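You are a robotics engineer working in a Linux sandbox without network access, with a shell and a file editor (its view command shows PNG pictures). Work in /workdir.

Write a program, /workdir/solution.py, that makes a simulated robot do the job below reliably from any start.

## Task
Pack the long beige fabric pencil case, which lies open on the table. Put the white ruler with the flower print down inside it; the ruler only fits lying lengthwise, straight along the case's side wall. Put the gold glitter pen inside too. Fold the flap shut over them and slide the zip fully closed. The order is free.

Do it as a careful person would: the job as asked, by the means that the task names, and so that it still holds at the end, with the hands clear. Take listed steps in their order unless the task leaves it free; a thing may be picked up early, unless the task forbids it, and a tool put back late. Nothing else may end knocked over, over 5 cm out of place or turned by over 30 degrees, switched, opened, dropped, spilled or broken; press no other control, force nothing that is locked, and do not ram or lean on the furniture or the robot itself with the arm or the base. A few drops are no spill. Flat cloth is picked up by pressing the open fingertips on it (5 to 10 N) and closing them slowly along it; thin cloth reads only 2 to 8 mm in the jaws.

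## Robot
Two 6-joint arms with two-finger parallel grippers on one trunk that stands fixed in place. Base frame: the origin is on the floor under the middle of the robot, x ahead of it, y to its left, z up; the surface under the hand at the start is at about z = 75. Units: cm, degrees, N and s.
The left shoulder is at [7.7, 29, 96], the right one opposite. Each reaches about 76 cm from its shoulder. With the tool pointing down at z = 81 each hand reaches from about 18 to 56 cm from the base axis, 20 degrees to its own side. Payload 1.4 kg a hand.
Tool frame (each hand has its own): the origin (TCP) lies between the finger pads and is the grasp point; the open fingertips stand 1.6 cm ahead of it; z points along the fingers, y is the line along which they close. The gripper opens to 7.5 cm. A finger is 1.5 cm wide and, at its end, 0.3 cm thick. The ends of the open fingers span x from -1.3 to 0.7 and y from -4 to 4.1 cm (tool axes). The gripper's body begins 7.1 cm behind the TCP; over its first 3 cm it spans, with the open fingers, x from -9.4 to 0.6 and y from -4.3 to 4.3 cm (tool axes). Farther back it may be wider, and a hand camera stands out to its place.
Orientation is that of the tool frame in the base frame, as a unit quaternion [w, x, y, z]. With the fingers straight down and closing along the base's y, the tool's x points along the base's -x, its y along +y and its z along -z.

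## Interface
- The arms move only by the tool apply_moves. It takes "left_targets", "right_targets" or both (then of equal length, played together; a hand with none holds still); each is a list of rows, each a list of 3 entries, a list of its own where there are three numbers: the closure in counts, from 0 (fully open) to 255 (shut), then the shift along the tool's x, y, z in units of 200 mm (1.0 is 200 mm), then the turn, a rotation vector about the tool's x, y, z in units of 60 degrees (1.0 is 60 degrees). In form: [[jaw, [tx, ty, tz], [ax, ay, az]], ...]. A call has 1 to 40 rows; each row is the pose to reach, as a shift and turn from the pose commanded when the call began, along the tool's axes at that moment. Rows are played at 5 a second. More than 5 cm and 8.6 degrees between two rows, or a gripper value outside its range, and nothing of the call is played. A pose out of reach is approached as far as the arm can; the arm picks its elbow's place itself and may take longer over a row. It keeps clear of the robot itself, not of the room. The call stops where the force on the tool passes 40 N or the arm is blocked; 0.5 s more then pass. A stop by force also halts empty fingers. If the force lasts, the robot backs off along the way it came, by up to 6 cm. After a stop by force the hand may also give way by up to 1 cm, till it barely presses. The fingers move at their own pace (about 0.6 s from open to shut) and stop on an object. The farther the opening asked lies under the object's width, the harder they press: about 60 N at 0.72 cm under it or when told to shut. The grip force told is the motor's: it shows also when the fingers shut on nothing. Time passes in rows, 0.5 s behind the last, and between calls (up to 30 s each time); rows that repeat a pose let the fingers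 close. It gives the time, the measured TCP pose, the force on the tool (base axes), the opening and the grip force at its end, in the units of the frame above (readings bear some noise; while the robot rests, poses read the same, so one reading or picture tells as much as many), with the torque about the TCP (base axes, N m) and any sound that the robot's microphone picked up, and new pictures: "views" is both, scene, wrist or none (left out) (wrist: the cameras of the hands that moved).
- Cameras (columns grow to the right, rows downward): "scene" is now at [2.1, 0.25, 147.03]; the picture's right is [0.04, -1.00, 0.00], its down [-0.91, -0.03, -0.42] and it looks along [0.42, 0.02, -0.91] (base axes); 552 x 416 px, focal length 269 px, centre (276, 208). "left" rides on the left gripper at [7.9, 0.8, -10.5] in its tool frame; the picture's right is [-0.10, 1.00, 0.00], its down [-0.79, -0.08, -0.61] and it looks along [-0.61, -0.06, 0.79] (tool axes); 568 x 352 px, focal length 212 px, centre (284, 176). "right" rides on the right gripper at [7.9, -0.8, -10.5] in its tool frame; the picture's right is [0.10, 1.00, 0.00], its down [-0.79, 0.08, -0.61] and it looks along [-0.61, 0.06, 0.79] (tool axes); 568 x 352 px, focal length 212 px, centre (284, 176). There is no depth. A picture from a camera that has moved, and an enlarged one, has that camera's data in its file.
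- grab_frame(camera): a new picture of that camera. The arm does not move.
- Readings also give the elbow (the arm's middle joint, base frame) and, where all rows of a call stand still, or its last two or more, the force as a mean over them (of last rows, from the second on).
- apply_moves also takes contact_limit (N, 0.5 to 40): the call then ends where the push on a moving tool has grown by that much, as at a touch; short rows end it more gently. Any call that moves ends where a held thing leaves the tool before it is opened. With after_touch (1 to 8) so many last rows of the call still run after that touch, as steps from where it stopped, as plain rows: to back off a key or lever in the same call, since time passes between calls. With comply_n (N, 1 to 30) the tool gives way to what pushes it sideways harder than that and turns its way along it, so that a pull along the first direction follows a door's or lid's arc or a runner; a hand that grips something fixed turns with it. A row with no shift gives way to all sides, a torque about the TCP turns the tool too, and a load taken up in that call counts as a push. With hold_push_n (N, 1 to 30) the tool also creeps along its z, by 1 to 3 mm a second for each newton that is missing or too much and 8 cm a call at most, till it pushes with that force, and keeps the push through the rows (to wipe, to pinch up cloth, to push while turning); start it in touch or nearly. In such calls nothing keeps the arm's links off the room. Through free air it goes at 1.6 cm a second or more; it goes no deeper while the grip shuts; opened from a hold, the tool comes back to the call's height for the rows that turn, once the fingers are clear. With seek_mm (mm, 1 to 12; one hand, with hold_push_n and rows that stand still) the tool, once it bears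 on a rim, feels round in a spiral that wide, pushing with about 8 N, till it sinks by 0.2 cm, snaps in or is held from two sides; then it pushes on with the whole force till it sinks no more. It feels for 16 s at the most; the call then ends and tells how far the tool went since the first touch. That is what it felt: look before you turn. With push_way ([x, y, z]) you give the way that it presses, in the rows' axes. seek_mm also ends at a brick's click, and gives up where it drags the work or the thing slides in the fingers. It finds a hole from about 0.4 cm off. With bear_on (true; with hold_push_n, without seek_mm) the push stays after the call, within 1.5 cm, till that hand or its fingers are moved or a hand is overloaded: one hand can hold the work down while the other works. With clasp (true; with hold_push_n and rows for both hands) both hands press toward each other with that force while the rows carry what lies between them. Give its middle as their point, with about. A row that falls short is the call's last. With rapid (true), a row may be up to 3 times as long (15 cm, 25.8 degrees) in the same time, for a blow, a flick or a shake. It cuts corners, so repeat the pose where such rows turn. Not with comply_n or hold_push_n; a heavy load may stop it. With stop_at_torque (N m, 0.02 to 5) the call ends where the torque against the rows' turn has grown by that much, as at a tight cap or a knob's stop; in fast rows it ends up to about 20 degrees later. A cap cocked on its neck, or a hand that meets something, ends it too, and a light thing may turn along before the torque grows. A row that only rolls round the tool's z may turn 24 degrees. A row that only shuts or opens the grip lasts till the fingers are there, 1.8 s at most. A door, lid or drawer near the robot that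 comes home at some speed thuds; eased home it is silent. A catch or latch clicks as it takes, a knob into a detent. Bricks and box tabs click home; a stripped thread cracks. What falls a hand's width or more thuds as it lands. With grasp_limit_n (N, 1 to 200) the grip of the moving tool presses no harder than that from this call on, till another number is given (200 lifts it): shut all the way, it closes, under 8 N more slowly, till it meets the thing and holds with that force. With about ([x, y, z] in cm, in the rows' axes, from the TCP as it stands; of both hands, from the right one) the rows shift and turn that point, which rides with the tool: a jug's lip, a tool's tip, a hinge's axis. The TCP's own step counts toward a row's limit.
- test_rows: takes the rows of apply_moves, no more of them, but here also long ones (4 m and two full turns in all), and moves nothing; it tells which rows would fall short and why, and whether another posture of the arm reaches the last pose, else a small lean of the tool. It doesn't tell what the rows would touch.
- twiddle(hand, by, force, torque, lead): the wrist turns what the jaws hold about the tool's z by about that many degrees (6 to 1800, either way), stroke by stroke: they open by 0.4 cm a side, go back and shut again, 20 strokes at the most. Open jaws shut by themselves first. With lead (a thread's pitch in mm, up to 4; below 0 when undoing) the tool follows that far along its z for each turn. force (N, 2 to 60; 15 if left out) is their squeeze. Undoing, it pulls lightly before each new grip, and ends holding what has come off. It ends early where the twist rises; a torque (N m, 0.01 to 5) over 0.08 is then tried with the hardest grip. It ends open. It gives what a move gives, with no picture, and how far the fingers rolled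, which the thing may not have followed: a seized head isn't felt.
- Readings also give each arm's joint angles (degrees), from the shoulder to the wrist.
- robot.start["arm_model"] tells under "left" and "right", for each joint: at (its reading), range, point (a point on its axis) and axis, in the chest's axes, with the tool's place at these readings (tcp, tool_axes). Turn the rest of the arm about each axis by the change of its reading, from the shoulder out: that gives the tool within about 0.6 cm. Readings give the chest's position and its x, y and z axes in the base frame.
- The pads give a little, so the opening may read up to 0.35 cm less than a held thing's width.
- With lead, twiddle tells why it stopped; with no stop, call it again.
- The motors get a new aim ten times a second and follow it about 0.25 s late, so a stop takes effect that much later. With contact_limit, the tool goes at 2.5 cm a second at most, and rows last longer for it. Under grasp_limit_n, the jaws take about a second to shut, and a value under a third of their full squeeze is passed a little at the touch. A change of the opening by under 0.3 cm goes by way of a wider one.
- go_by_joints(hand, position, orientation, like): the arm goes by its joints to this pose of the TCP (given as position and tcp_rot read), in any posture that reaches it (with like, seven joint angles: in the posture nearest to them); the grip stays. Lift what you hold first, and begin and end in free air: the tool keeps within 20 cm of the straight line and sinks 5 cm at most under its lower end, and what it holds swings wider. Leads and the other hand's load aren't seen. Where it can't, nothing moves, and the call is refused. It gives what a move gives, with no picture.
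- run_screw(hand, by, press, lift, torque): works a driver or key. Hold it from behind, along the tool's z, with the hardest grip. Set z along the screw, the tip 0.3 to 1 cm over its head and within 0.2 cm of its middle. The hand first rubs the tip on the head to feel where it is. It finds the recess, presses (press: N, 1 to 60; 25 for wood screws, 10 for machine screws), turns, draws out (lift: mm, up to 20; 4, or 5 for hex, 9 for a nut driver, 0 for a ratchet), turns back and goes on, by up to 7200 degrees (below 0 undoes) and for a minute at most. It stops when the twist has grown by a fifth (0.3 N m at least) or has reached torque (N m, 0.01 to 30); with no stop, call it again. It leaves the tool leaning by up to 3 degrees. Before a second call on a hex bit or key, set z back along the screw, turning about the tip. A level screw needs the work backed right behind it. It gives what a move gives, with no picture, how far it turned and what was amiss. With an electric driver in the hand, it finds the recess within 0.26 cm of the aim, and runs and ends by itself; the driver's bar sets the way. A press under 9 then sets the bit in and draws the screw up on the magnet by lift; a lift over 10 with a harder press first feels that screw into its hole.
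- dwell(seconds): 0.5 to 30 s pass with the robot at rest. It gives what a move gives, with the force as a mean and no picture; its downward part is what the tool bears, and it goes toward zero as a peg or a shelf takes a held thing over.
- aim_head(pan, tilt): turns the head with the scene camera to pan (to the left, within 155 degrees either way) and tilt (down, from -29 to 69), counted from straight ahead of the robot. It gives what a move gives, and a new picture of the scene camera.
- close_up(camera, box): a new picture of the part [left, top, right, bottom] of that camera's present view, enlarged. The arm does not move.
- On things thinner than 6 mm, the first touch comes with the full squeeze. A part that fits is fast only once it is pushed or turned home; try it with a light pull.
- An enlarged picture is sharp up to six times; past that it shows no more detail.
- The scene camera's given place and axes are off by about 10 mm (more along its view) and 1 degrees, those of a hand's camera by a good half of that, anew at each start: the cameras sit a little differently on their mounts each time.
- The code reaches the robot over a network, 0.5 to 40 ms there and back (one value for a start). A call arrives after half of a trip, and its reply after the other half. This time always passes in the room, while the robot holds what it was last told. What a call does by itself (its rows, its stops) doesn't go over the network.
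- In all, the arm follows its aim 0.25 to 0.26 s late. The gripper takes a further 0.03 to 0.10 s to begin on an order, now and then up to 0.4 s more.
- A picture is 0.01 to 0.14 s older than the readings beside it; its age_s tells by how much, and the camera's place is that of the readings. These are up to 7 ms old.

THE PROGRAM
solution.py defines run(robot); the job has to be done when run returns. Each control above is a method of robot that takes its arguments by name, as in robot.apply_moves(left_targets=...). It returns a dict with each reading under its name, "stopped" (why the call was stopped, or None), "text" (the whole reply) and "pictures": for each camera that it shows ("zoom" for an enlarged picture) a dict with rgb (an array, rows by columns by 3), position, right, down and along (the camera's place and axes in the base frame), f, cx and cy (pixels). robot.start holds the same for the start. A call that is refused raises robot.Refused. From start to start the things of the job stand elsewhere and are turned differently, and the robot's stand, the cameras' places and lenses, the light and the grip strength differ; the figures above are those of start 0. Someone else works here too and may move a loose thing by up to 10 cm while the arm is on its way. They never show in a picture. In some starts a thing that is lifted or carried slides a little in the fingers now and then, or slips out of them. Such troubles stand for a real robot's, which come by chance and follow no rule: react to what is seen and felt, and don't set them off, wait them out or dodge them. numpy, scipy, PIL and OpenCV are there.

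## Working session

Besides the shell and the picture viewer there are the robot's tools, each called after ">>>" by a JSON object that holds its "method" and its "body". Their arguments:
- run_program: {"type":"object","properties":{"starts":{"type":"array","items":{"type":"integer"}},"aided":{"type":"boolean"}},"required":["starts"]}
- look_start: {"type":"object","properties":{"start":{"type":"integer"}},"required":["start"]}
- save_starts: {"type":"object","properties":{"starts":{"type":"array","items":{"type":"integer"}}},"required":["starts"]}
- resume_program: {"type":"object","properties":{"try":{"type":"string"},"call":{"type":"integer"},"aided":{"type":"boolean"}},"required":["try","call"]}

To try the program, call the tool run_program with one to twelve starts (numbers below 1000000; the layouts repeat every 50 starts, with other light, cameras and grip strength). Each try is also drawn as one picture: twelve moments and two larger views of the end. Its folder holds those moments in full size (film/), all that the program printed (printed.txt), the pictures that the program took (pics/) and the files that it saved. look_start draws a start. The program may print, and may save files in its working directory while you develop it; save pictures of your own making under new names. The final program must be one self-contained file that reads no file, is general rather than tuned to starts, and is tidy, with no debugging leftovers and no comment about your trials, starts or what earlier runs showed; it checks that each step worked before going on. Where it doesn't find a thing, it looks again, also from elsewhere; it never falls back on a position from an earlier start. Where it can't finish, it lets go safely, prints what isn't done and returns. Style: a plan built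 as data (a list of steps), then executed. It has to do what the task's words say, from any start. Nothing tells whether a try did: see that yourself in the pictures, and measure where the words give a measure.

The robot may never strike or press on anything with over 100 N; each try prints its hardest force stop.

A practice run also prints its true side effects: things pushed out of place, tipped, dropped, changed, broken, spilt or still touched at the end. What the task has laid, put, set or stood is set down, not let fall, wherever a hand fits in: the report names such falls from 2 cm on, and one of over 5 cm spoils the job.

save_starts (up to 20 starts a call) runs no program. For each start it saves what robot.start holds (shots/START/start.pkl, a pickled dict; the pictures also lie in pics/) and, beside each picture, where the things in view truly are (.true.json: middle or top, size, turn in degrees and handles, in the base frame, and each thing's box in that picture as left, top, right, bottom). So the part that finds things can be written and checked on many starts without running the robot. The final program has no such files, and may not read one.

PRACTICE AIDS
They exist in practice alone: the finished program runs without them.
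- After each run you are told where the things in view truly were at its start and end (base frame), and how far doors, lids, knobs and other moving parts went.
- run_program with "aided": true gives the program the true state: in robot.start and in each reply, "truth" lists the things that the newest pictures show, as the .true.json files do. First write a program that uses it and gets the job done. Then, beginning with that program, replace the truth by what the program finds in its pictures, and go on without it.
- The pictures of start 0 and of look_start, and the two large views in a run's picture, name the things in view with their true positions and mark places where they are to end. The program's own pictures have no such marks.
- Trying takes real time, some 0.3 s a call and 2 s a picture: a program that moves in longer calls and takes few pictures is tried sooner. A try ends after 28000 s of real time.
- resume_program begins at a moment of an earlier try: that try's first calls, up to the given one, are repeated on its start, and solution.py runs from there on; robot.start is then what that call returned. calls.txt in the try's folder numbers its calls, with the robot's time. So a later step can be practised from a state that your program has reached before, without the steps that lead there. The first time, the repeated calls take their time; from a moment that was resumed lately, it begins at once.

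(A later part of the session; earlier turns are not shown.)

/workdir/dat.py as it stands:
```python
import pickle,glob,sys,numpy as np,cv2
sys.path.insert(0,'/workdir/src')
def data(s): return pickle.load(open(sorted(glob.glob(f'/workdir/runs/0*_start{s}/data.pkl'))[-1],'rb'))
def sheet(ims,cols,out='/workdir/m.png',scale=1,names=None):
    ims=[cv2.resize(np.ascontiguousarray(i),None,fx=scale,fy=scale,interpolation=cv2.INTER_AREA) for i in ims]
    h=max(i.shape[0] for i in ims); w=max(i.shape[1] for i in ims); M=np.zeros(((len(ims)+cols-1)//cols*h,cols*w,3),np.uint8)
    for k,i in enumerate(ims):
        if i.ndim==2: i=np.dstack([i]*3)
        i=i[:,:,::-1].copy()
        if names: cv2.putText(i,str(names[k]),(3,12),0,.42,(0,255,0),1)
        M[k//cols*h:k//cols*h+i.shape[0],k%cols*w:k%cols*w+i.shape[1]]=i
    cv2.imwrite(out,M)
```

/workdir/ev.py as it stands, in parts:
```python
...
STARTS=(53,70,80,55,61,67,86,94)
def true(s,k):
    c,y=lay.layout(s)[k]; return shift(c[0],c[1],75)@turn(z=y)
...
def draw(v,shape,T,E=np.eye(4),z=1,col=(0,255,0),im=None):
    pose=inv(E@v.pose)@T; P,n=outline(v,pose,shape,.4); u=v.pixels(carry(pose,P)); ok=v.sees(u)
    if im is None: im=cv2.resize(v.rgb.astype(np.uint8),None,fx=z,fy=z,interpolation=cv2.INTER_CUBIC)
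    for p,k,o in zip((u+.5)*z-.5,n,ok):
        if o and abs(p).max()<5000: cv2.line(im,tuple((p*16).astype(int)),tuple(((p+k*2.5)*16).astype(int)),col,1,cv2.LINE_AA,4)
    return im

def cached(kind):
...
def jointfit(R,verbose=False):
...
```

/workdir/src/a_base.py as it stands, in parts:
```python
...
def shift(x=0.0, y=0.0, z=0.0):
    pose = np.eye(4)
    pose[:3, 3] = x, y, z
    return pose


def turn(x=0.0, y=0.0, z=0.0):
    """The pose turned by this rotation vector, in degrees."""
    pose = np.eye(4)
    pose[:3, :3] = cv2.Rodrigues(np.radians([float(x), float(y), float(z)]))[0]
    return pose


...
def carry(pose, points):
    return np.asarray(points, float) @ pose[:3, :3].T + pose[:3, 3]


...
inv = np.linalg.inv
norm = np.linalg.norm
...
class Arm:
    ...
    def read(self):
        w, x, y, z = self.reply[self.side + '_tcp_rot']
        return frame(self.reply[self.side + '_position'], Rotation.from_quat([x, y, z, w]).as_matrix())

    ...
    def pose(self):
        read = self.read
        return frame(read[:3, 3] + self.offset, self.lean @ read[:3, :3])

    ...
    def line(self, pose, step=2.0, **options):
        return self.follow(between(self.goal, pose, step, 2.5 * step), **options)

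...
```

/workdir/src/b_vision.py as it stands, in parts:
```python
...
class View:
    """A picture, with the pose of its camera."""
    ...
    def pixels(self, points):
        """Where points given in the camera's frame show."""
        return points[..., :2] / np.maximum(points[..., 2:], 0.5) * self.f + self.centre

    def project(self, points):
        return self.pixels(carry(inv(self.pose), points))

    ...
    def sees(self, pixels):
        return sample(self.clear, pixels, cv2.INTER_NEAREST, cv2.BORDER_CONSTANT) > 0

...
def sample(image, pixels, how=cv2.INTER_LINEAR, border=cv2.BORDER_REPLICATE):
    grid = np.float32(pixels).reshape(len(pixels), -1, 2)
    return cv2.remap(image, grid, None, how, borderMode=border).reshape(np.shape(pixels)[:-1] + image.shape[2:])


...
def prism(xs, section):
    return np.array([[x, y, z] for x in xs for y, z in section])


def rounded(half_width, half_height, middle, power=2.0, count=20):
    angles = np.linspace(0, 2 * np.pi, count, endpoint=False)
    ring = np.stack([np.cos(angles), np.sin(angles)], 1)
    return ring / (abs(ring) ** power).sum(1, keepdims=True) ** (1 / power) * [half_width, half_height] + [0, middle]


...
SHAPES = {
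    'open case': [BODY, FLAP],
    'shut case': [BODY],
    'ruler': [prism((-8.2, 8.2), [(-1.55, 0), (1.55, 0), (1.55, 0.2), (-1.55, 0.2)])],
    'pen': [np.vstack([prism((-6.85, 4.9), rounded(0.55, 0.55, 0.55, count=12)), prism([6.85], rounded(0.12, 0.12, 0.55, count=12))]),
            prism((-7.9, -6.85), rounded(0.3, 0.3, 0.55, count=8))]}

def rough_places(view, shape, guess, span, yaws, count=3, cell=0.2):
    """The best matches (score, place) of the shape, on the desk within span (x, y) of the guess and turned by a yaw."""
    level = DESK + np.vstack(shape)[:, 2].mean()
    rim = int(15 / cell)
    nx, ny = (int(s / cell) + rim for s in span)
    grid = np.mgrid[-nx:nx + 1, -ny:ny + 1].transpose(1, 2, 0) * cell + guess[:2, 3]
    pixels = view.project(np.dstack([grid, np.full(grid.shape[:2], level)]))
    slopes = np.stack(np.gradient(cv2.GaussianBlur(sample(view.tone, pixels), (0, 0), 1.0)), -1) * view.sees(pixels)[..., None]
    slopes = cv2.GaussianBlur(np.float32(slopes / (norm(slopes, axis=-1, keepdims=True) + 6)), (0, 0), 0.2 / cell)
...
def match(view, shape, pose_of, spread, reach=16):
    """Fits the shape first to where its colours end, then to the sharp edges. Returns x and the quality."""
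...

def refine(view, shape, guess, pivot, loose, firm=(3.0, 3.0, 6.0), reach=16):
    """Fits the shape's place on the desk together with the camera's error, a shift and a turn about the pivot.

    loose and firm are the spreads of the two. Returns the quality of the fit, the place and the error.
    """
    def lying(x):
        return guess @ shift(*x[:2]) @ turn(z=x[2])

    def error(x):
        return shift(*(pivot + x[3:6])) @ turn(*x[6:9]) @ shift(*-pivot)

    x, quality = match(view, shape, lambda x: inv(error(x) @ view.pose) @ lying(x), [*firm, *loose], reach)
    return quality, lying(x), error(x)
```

```bash
cd /workdir; cat > t4.py <<'E'
from ev import *
import time
N={'ruler':'ruler','case':'open case','pen':'pen'}
def cands(v,k):
    yaws=np.arange(0,180 if k!='case' else 360,4 if k!='case' else 6)
    c=[p for y in (-30,0,30) for p in rough_places(v,SHAPES[N[k]],shift(42,y,75),(20,15),yaws,4,.3)]
    return sorted(c,key=lambda p:-p[0])
ims=[];nm=[]
for s in STARTS:
    D=data(s); v=View(D[0][2]); tiles=[View(D[i][2]) for i in (1,2)]
    for k in N:
        T=true(s,k); o=[]; sh=SHAPES[N[k]]
        for sc,g in cands(v,k)[:5]:
            t=max(tiles,key=lambda t:t.sees(t.project(carry(g,np.vstack(sh)))).mean())
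            if t.sees(t.project(carry(g,np.vstack(sh)))).mean()<.7: o.append(f'{sc:.2f}:out'); continue
            r=[refine(t,sh,g@turn(z=f),t.pose[:3,3],[.01,.01,1,.01,.01,.01],(1,1,4),8) for f in ((0,) if k=='ruler' else (0,180))]
            p=max(r,key=lambda a:a[0])
            good=norm(p[1][:2,3]-T[:2,3])<3.5 and abs(p[1][:3,0]@T[:3,0])>.97
            r.sort(key=lambda a:-a[1][:3,0]@T[:3,0])
            o.append(f"{'*' if good else ''}{sc:.2f}:"+'/'.join(f'{a[0]:.2f}' for a in r))
            if good and k!='ruler' and len(o)==1:
                u=t.project(p[1][:3,3]).astype(int); im=np.pad(draw(t,sh,r[0][1],r[0][2],2),((180,180),(180,180),(0,0))); ims.append(im[2*u[1]:2*u[1]+360,2*u[0]:2*u[0]+360]); nm.append(s)
        print(s,k,*o)
sheet(ims,4,names=nm)
E
python t4.py
```

```text
53 ruler *0.84:1.00 *0.73:1.00 *0.68:0.78 0.67:0.73 0.40:0.42
53 case *0.73:1.00/0.64 *0.58:0.69/0.56 *0.56:0.77/0.76 *0.52:0.63/0.58 0.45:0.34/0.57
53 pen *0.76:1.00/0.97 *0.71:0.90/0.93 0.69:0.92/0.91 0.67:0.90/0.91 0.42:out
70 ruler *0.82:1.00 0.69:0.87 0.67:0.86 0.66:0.80 *0.66:1.00
70 case *0.62:1.00/1.00 *0.58:1.00/1.00 0.54:0.50/0.63 0.53:0.59/0.64 0.52:0.64/0.65
70 pen *0.74:0.96/0.96 *0.68:0.99/0.99 *0.63:0.90/0.89 *0.61:0.99/0.98 0.56:out
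80 ruler *0.84:1.00 *0.69:0.81 *0.67:0.83 *0.61:0.72 0.55:0.76
80 case *0.69:0.83/0.46 *0.62:0.83/0.53 0.58:0.65/0.58 *0.55:0.57/0.59 0.50:0.56/0.64
80 pen *0.78:0.97/0.97 *0.72:0.97/0.96 *0.68:0.95/0.97 *0.64:0.71/0.72 0.59:0.92/0.95
55 ruler *0.85:1.00 0.70:0.89 0.70:0.82 0.66:0.87 *0.64:0.75
55 case *0.64:1.00/0.76 0.60:0.42/0.58 *0.58:0.99/0.70 0.57:0.37/0.51 0.55:0.45/0.53
55 pen *0.78:0.87/0.91 *0.73:0.86/0.91 *0.72:0.86/0.91 *0.66:0.86/0.91 *0.63:0.65/0.91
61 ruler *0.85:1.00 0.67:0.85 *0.67:0.77 0.62:0.70 0.48:0.69
61 case *0.70:1.00/0.35 *0.62:0.77/0.69 0.61:0.81/0.67 *0.60:1.00/0.70 0.55:0.69/0.51
61 pen *0.80:0.98/1.00 *0.72:0.99/0.99 0.68:0.87/0.89 0.67:0.85/0.81 *0.67:0.96/0.93
67 ruler *0.84:1.00 0.70:0.86 *0.69:0.78 0.68:0.87 0.57:0.69
67 case *0.73:1.00/0.99 *0.67:1.00/0.98 0.59:0.43/0.57 *0.57:1.00/0.99 0.56:0.60/0.55
67 pen *0.72:0.98/0.95 *0.67:0.98/0.95 *0.65:0.98/0.93 0.64:0.80/0.86 0.60:0.82/0.77
86 ruler *0.85:1.00 0.70:0.53 *0.70:0.77 0.70:0.63 0.66:0.47
86 case *0.64:0.90/0.53 *0.56:0.90/0.60 *0.54:0.48/0.64 *0.53:0.43/0.42 0.45:out
86 pen *0.77:0.99/0.96 *0.72:0.98/0.96 *0.68:1.00/0.96 *0.63:0.72/0.69 0.47:0.67/0.67
94 ruler *0.84:1.00 *0.67:0.77 *0.66:0.78 0.61:0.70 0.58:0.45
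94 case *0.78:1.00/0.50 *0.65:1.00/0.41 0.59:0.66/0.35 0.55:0.57/0.44 0.55:0.58/0.57
94 pen *0.76:0.89/0.96 0.68:0.91/0.88 0.67:0.87/0.90 *0.67:0.87/0.94 0.55:0.86/0.82
```

View /workdir/m.png

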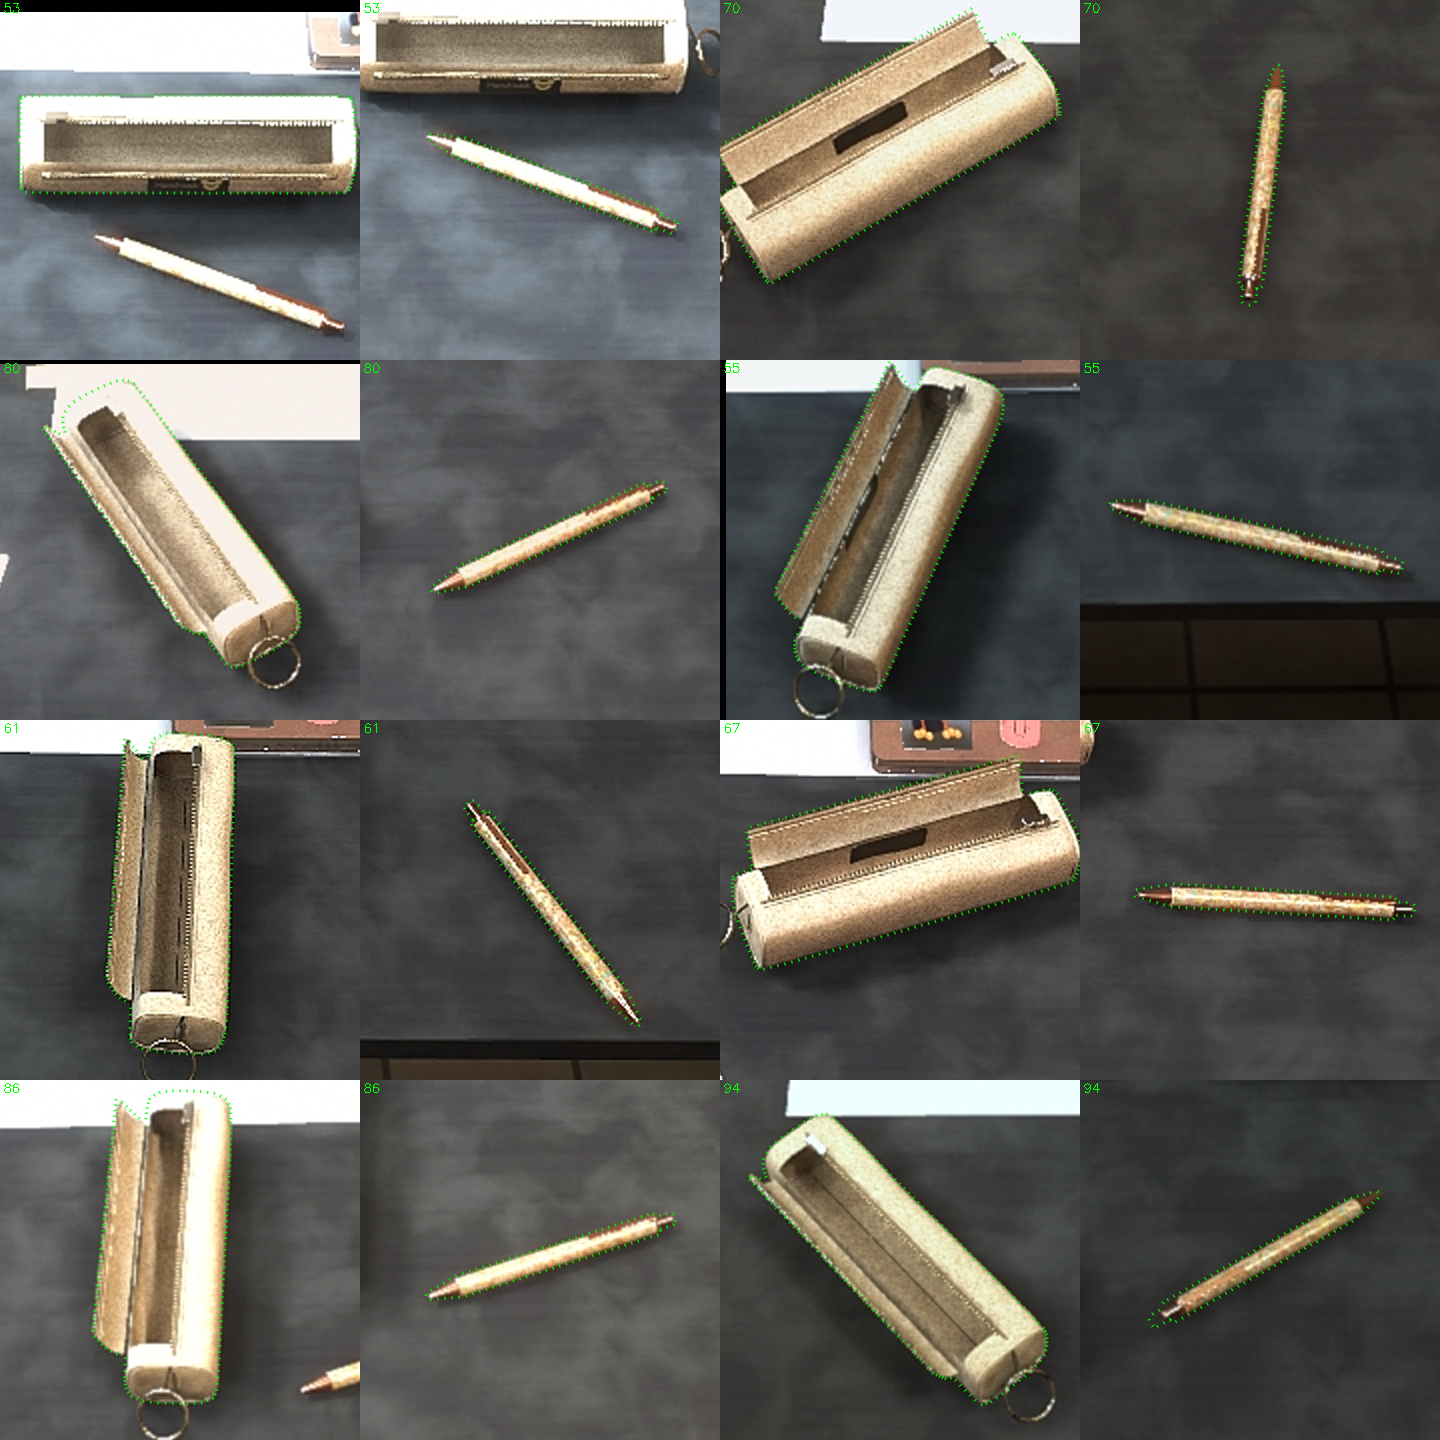

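```bash
cd /workdir; cat > t5.py <<'E'
from ev import *
ims=[];nm=[]
for s,side,tag,v,tool in cached('pen'):
    sh=SHAPES['pen']; T0=true(s,'pen')
    g=rough_places(v,sh,T0,(9,9),np.arange(-12,13,3),1)[0]
    r=[refine(v,sh,g[1]@turn(z=f),tool[:3,3],[.01,.01,.8,3.5,3.5,.01],reach=8) for f in (0,180)]
    q,T,E=r[0]
    # rectified picture
    G=np.mgrid[-1.5:1.5:.025,-9.5:9.5:.025].transpose(1,2,0)[...,::-1]
    u=v.pixels(carry(inv(E@v.pose)@T,np.dstack([G,np.full(G.shape[:2],.55)])))
    im=sample(v.rgb,u,cv2.INTER_CUBIC).clip(0,255).astype(np.uint8)
    for x in range(-9,10): cv2.line(im,(int((x+9.5)*40),112),(int((x+9.5)*40),120),(0,255,0),1)
    ims.append(im); nm.append(f'{s} {tag} {g[0]:.2f} {r[0][0]:.2f}/{r[1][0]:.2f}')
sheet(ims,2,names=nm)
E
python t5.py
```

```text
(no output)
```

View /workdir/m.png

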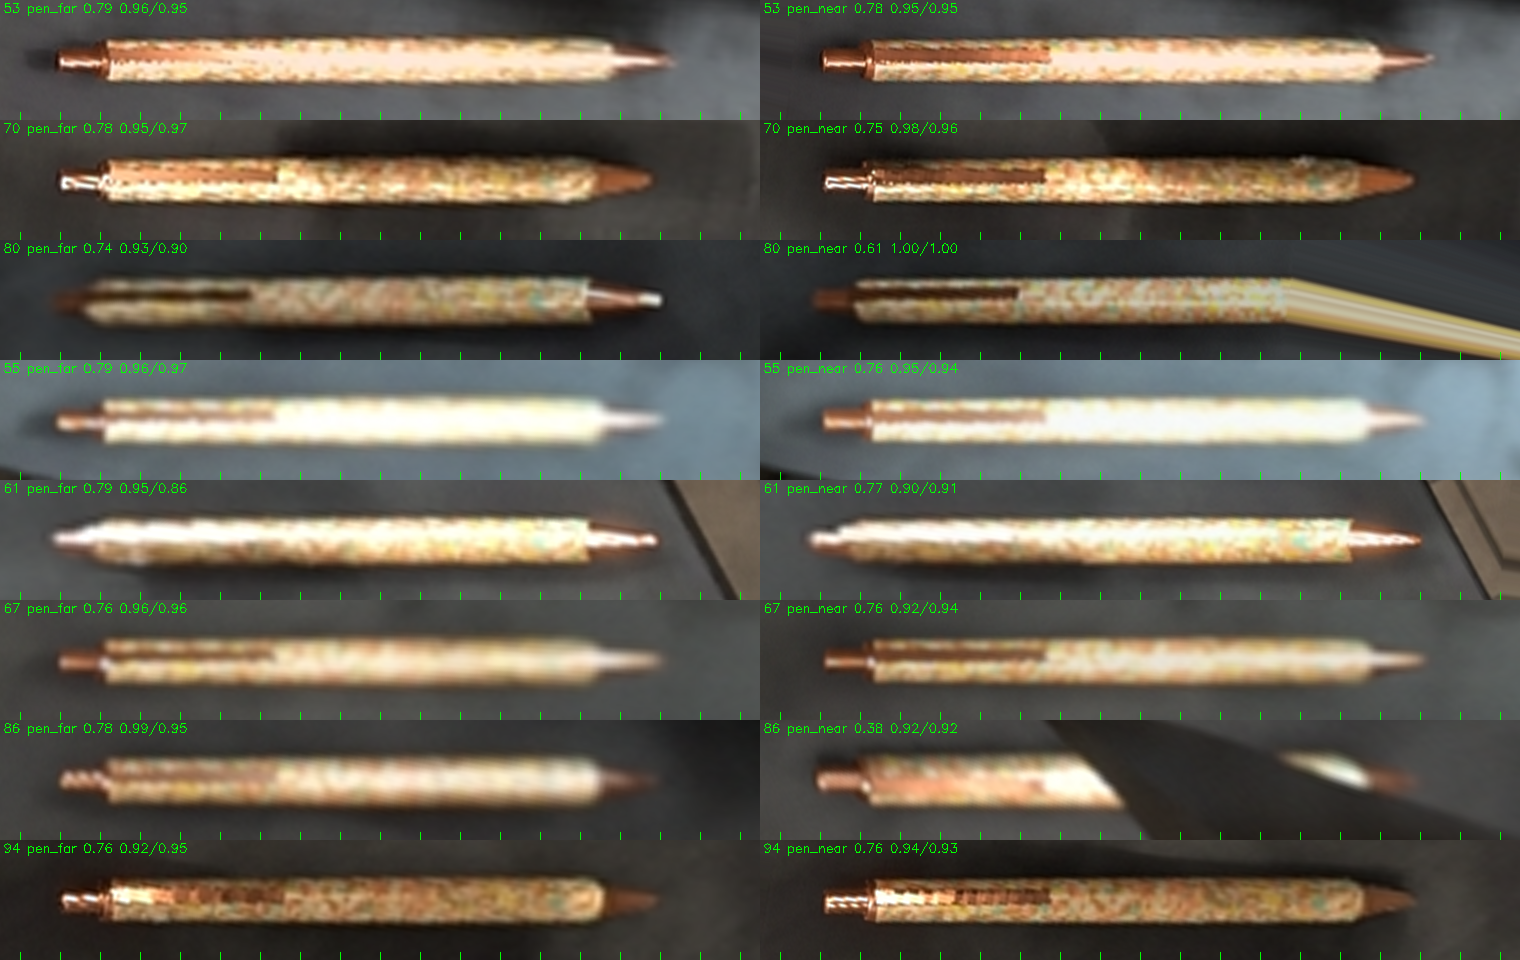

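```bash
cd /workdir; python - <<'E'
s=open('src/b_vision.py').read()
i=s.index('def refine(')
s=s[:i]+'''def refine(view, shape, guess, spread, reach=12):
    """Fits the shape's pose, which may shift and turn from the guess by the spread. Returns quality and pose."""
    def moved(x):
        return guess @ shift(*x[:3]) @ turn(*x[3:6])

    x, quality = match(view, shape, lambda x: inv(view.pose) @ moved(x), spread, reach)
    return quality, moved(x)


def search(view, shape, guess, spread, span=3.0, yaws=range(-9, 10, 3)):
    """The best fit of a shape that lies on the desk near the guess."""
    starts = rough_places(view, shape, guess, (span, span), yaws, 2)
    return max((refine(view, shape, start, spread) for _, start in starts), key=lambda found: found[0])
'''
a=s.index("    'pen': ["); b=s.index("def rough_places")
s=s[:a]+'''    'pen': [prism((-6.1, 6.1), rounded(0.55, 0.55, 0.55, count=12)), prism((-7.45, 7.45), rounded(0.24, 0.24, 0.55, count=8))]}


'''+s[b:]
open('src/b_vision.py','w').write(s)
E
cat > t6.py <<'E'
from ev import *
import time
sh=SHAPES['open case']
for spread in ([2,2,1,3,3,4],[2,2,.7,2,2,4],[2,2,1.5,5,5,5]):
    R=[];fl=[]
    for s,side,tag,v,tool in cached('case'):
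        T0=true(s,'case'); q,T=search(v,sh,T0,spread,4)
        R.append((s,side,tag,tool,T0@inv(T),q))
        if spread[2]==1: fl.append(search(v,sh,T0@turn(z=180),spread,4)[0])
    res=jointfit(R)
    print('q',np.percentile([r[5] for r in R],[0,5,10,50]),'median',np.median(abs(res),0),'p90',np.percentile(abs(res),90,axis=0),'max',abs(res).max(0))
    if fl: print('flipped',np.percentile(fl,[10,50,90,100]), [round(np.mean([r[5]-f for r,f in zip(R,fl) if r[0]==s]),2) for s in STARTS])
for k in ('ruler','pen'):
    print(k,[round(search(v,SHAPES[k],true(s,k),[2,2,.8,2,2,4],4)[0],2) for s,side,tag,v,tool in cached(k)])
E
python t6.py
```

```text
q [0.75 0.89 0.9  0.96] median [0.09 0.13 0.12 0.68 0.39 0.21] p90 [0.32 0.34 0.34 1.96 1.33 0.69] max [0.82 2.21 1.96 4.57 2.69 2.29]
flipped [0.52 0.7  0.86 0.98] [np.float64(0.31), np.float64(0.25), np.float64(0.22), np.float64(0.29), np.float64(0.25), np.float64(0.17), np.float64(0.29), np.float64(0.27)]
q [0.73 0.88 0.9  0.95] median [0.09 0.13 0.12 0.61 0.32 0.23] p90 [0.31 0.4  0.42 1.66 1.35 0.9 ] max [2.5  1.76 1.76 3.87 2.78 3.4 ]
q [0.75 0.9  0.91 0.95] median [0.09 0.12 0.12 0.81 0.44 0.22] p90 [0.33 0.45 0.38 2.44 1.57 0.68] max [2.65 1.83 2.03 4.76 3.49 4.17]
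ruler [1.0, 1.0, 1.0, 0.98, 0.99, 1.0, 1.0, 1.0, 1.0, 0.98, 1.0, 1.0, 1.0, 1.0, 1.0, 0.98]
pen [0.96, 0.98, 0.99, 0.95, 0.94, 0.86, 0.99, 0.96, 0.97, 0.92, 0.98, 0.93, 0.97, 0.27, 0.94, 0.96]
```

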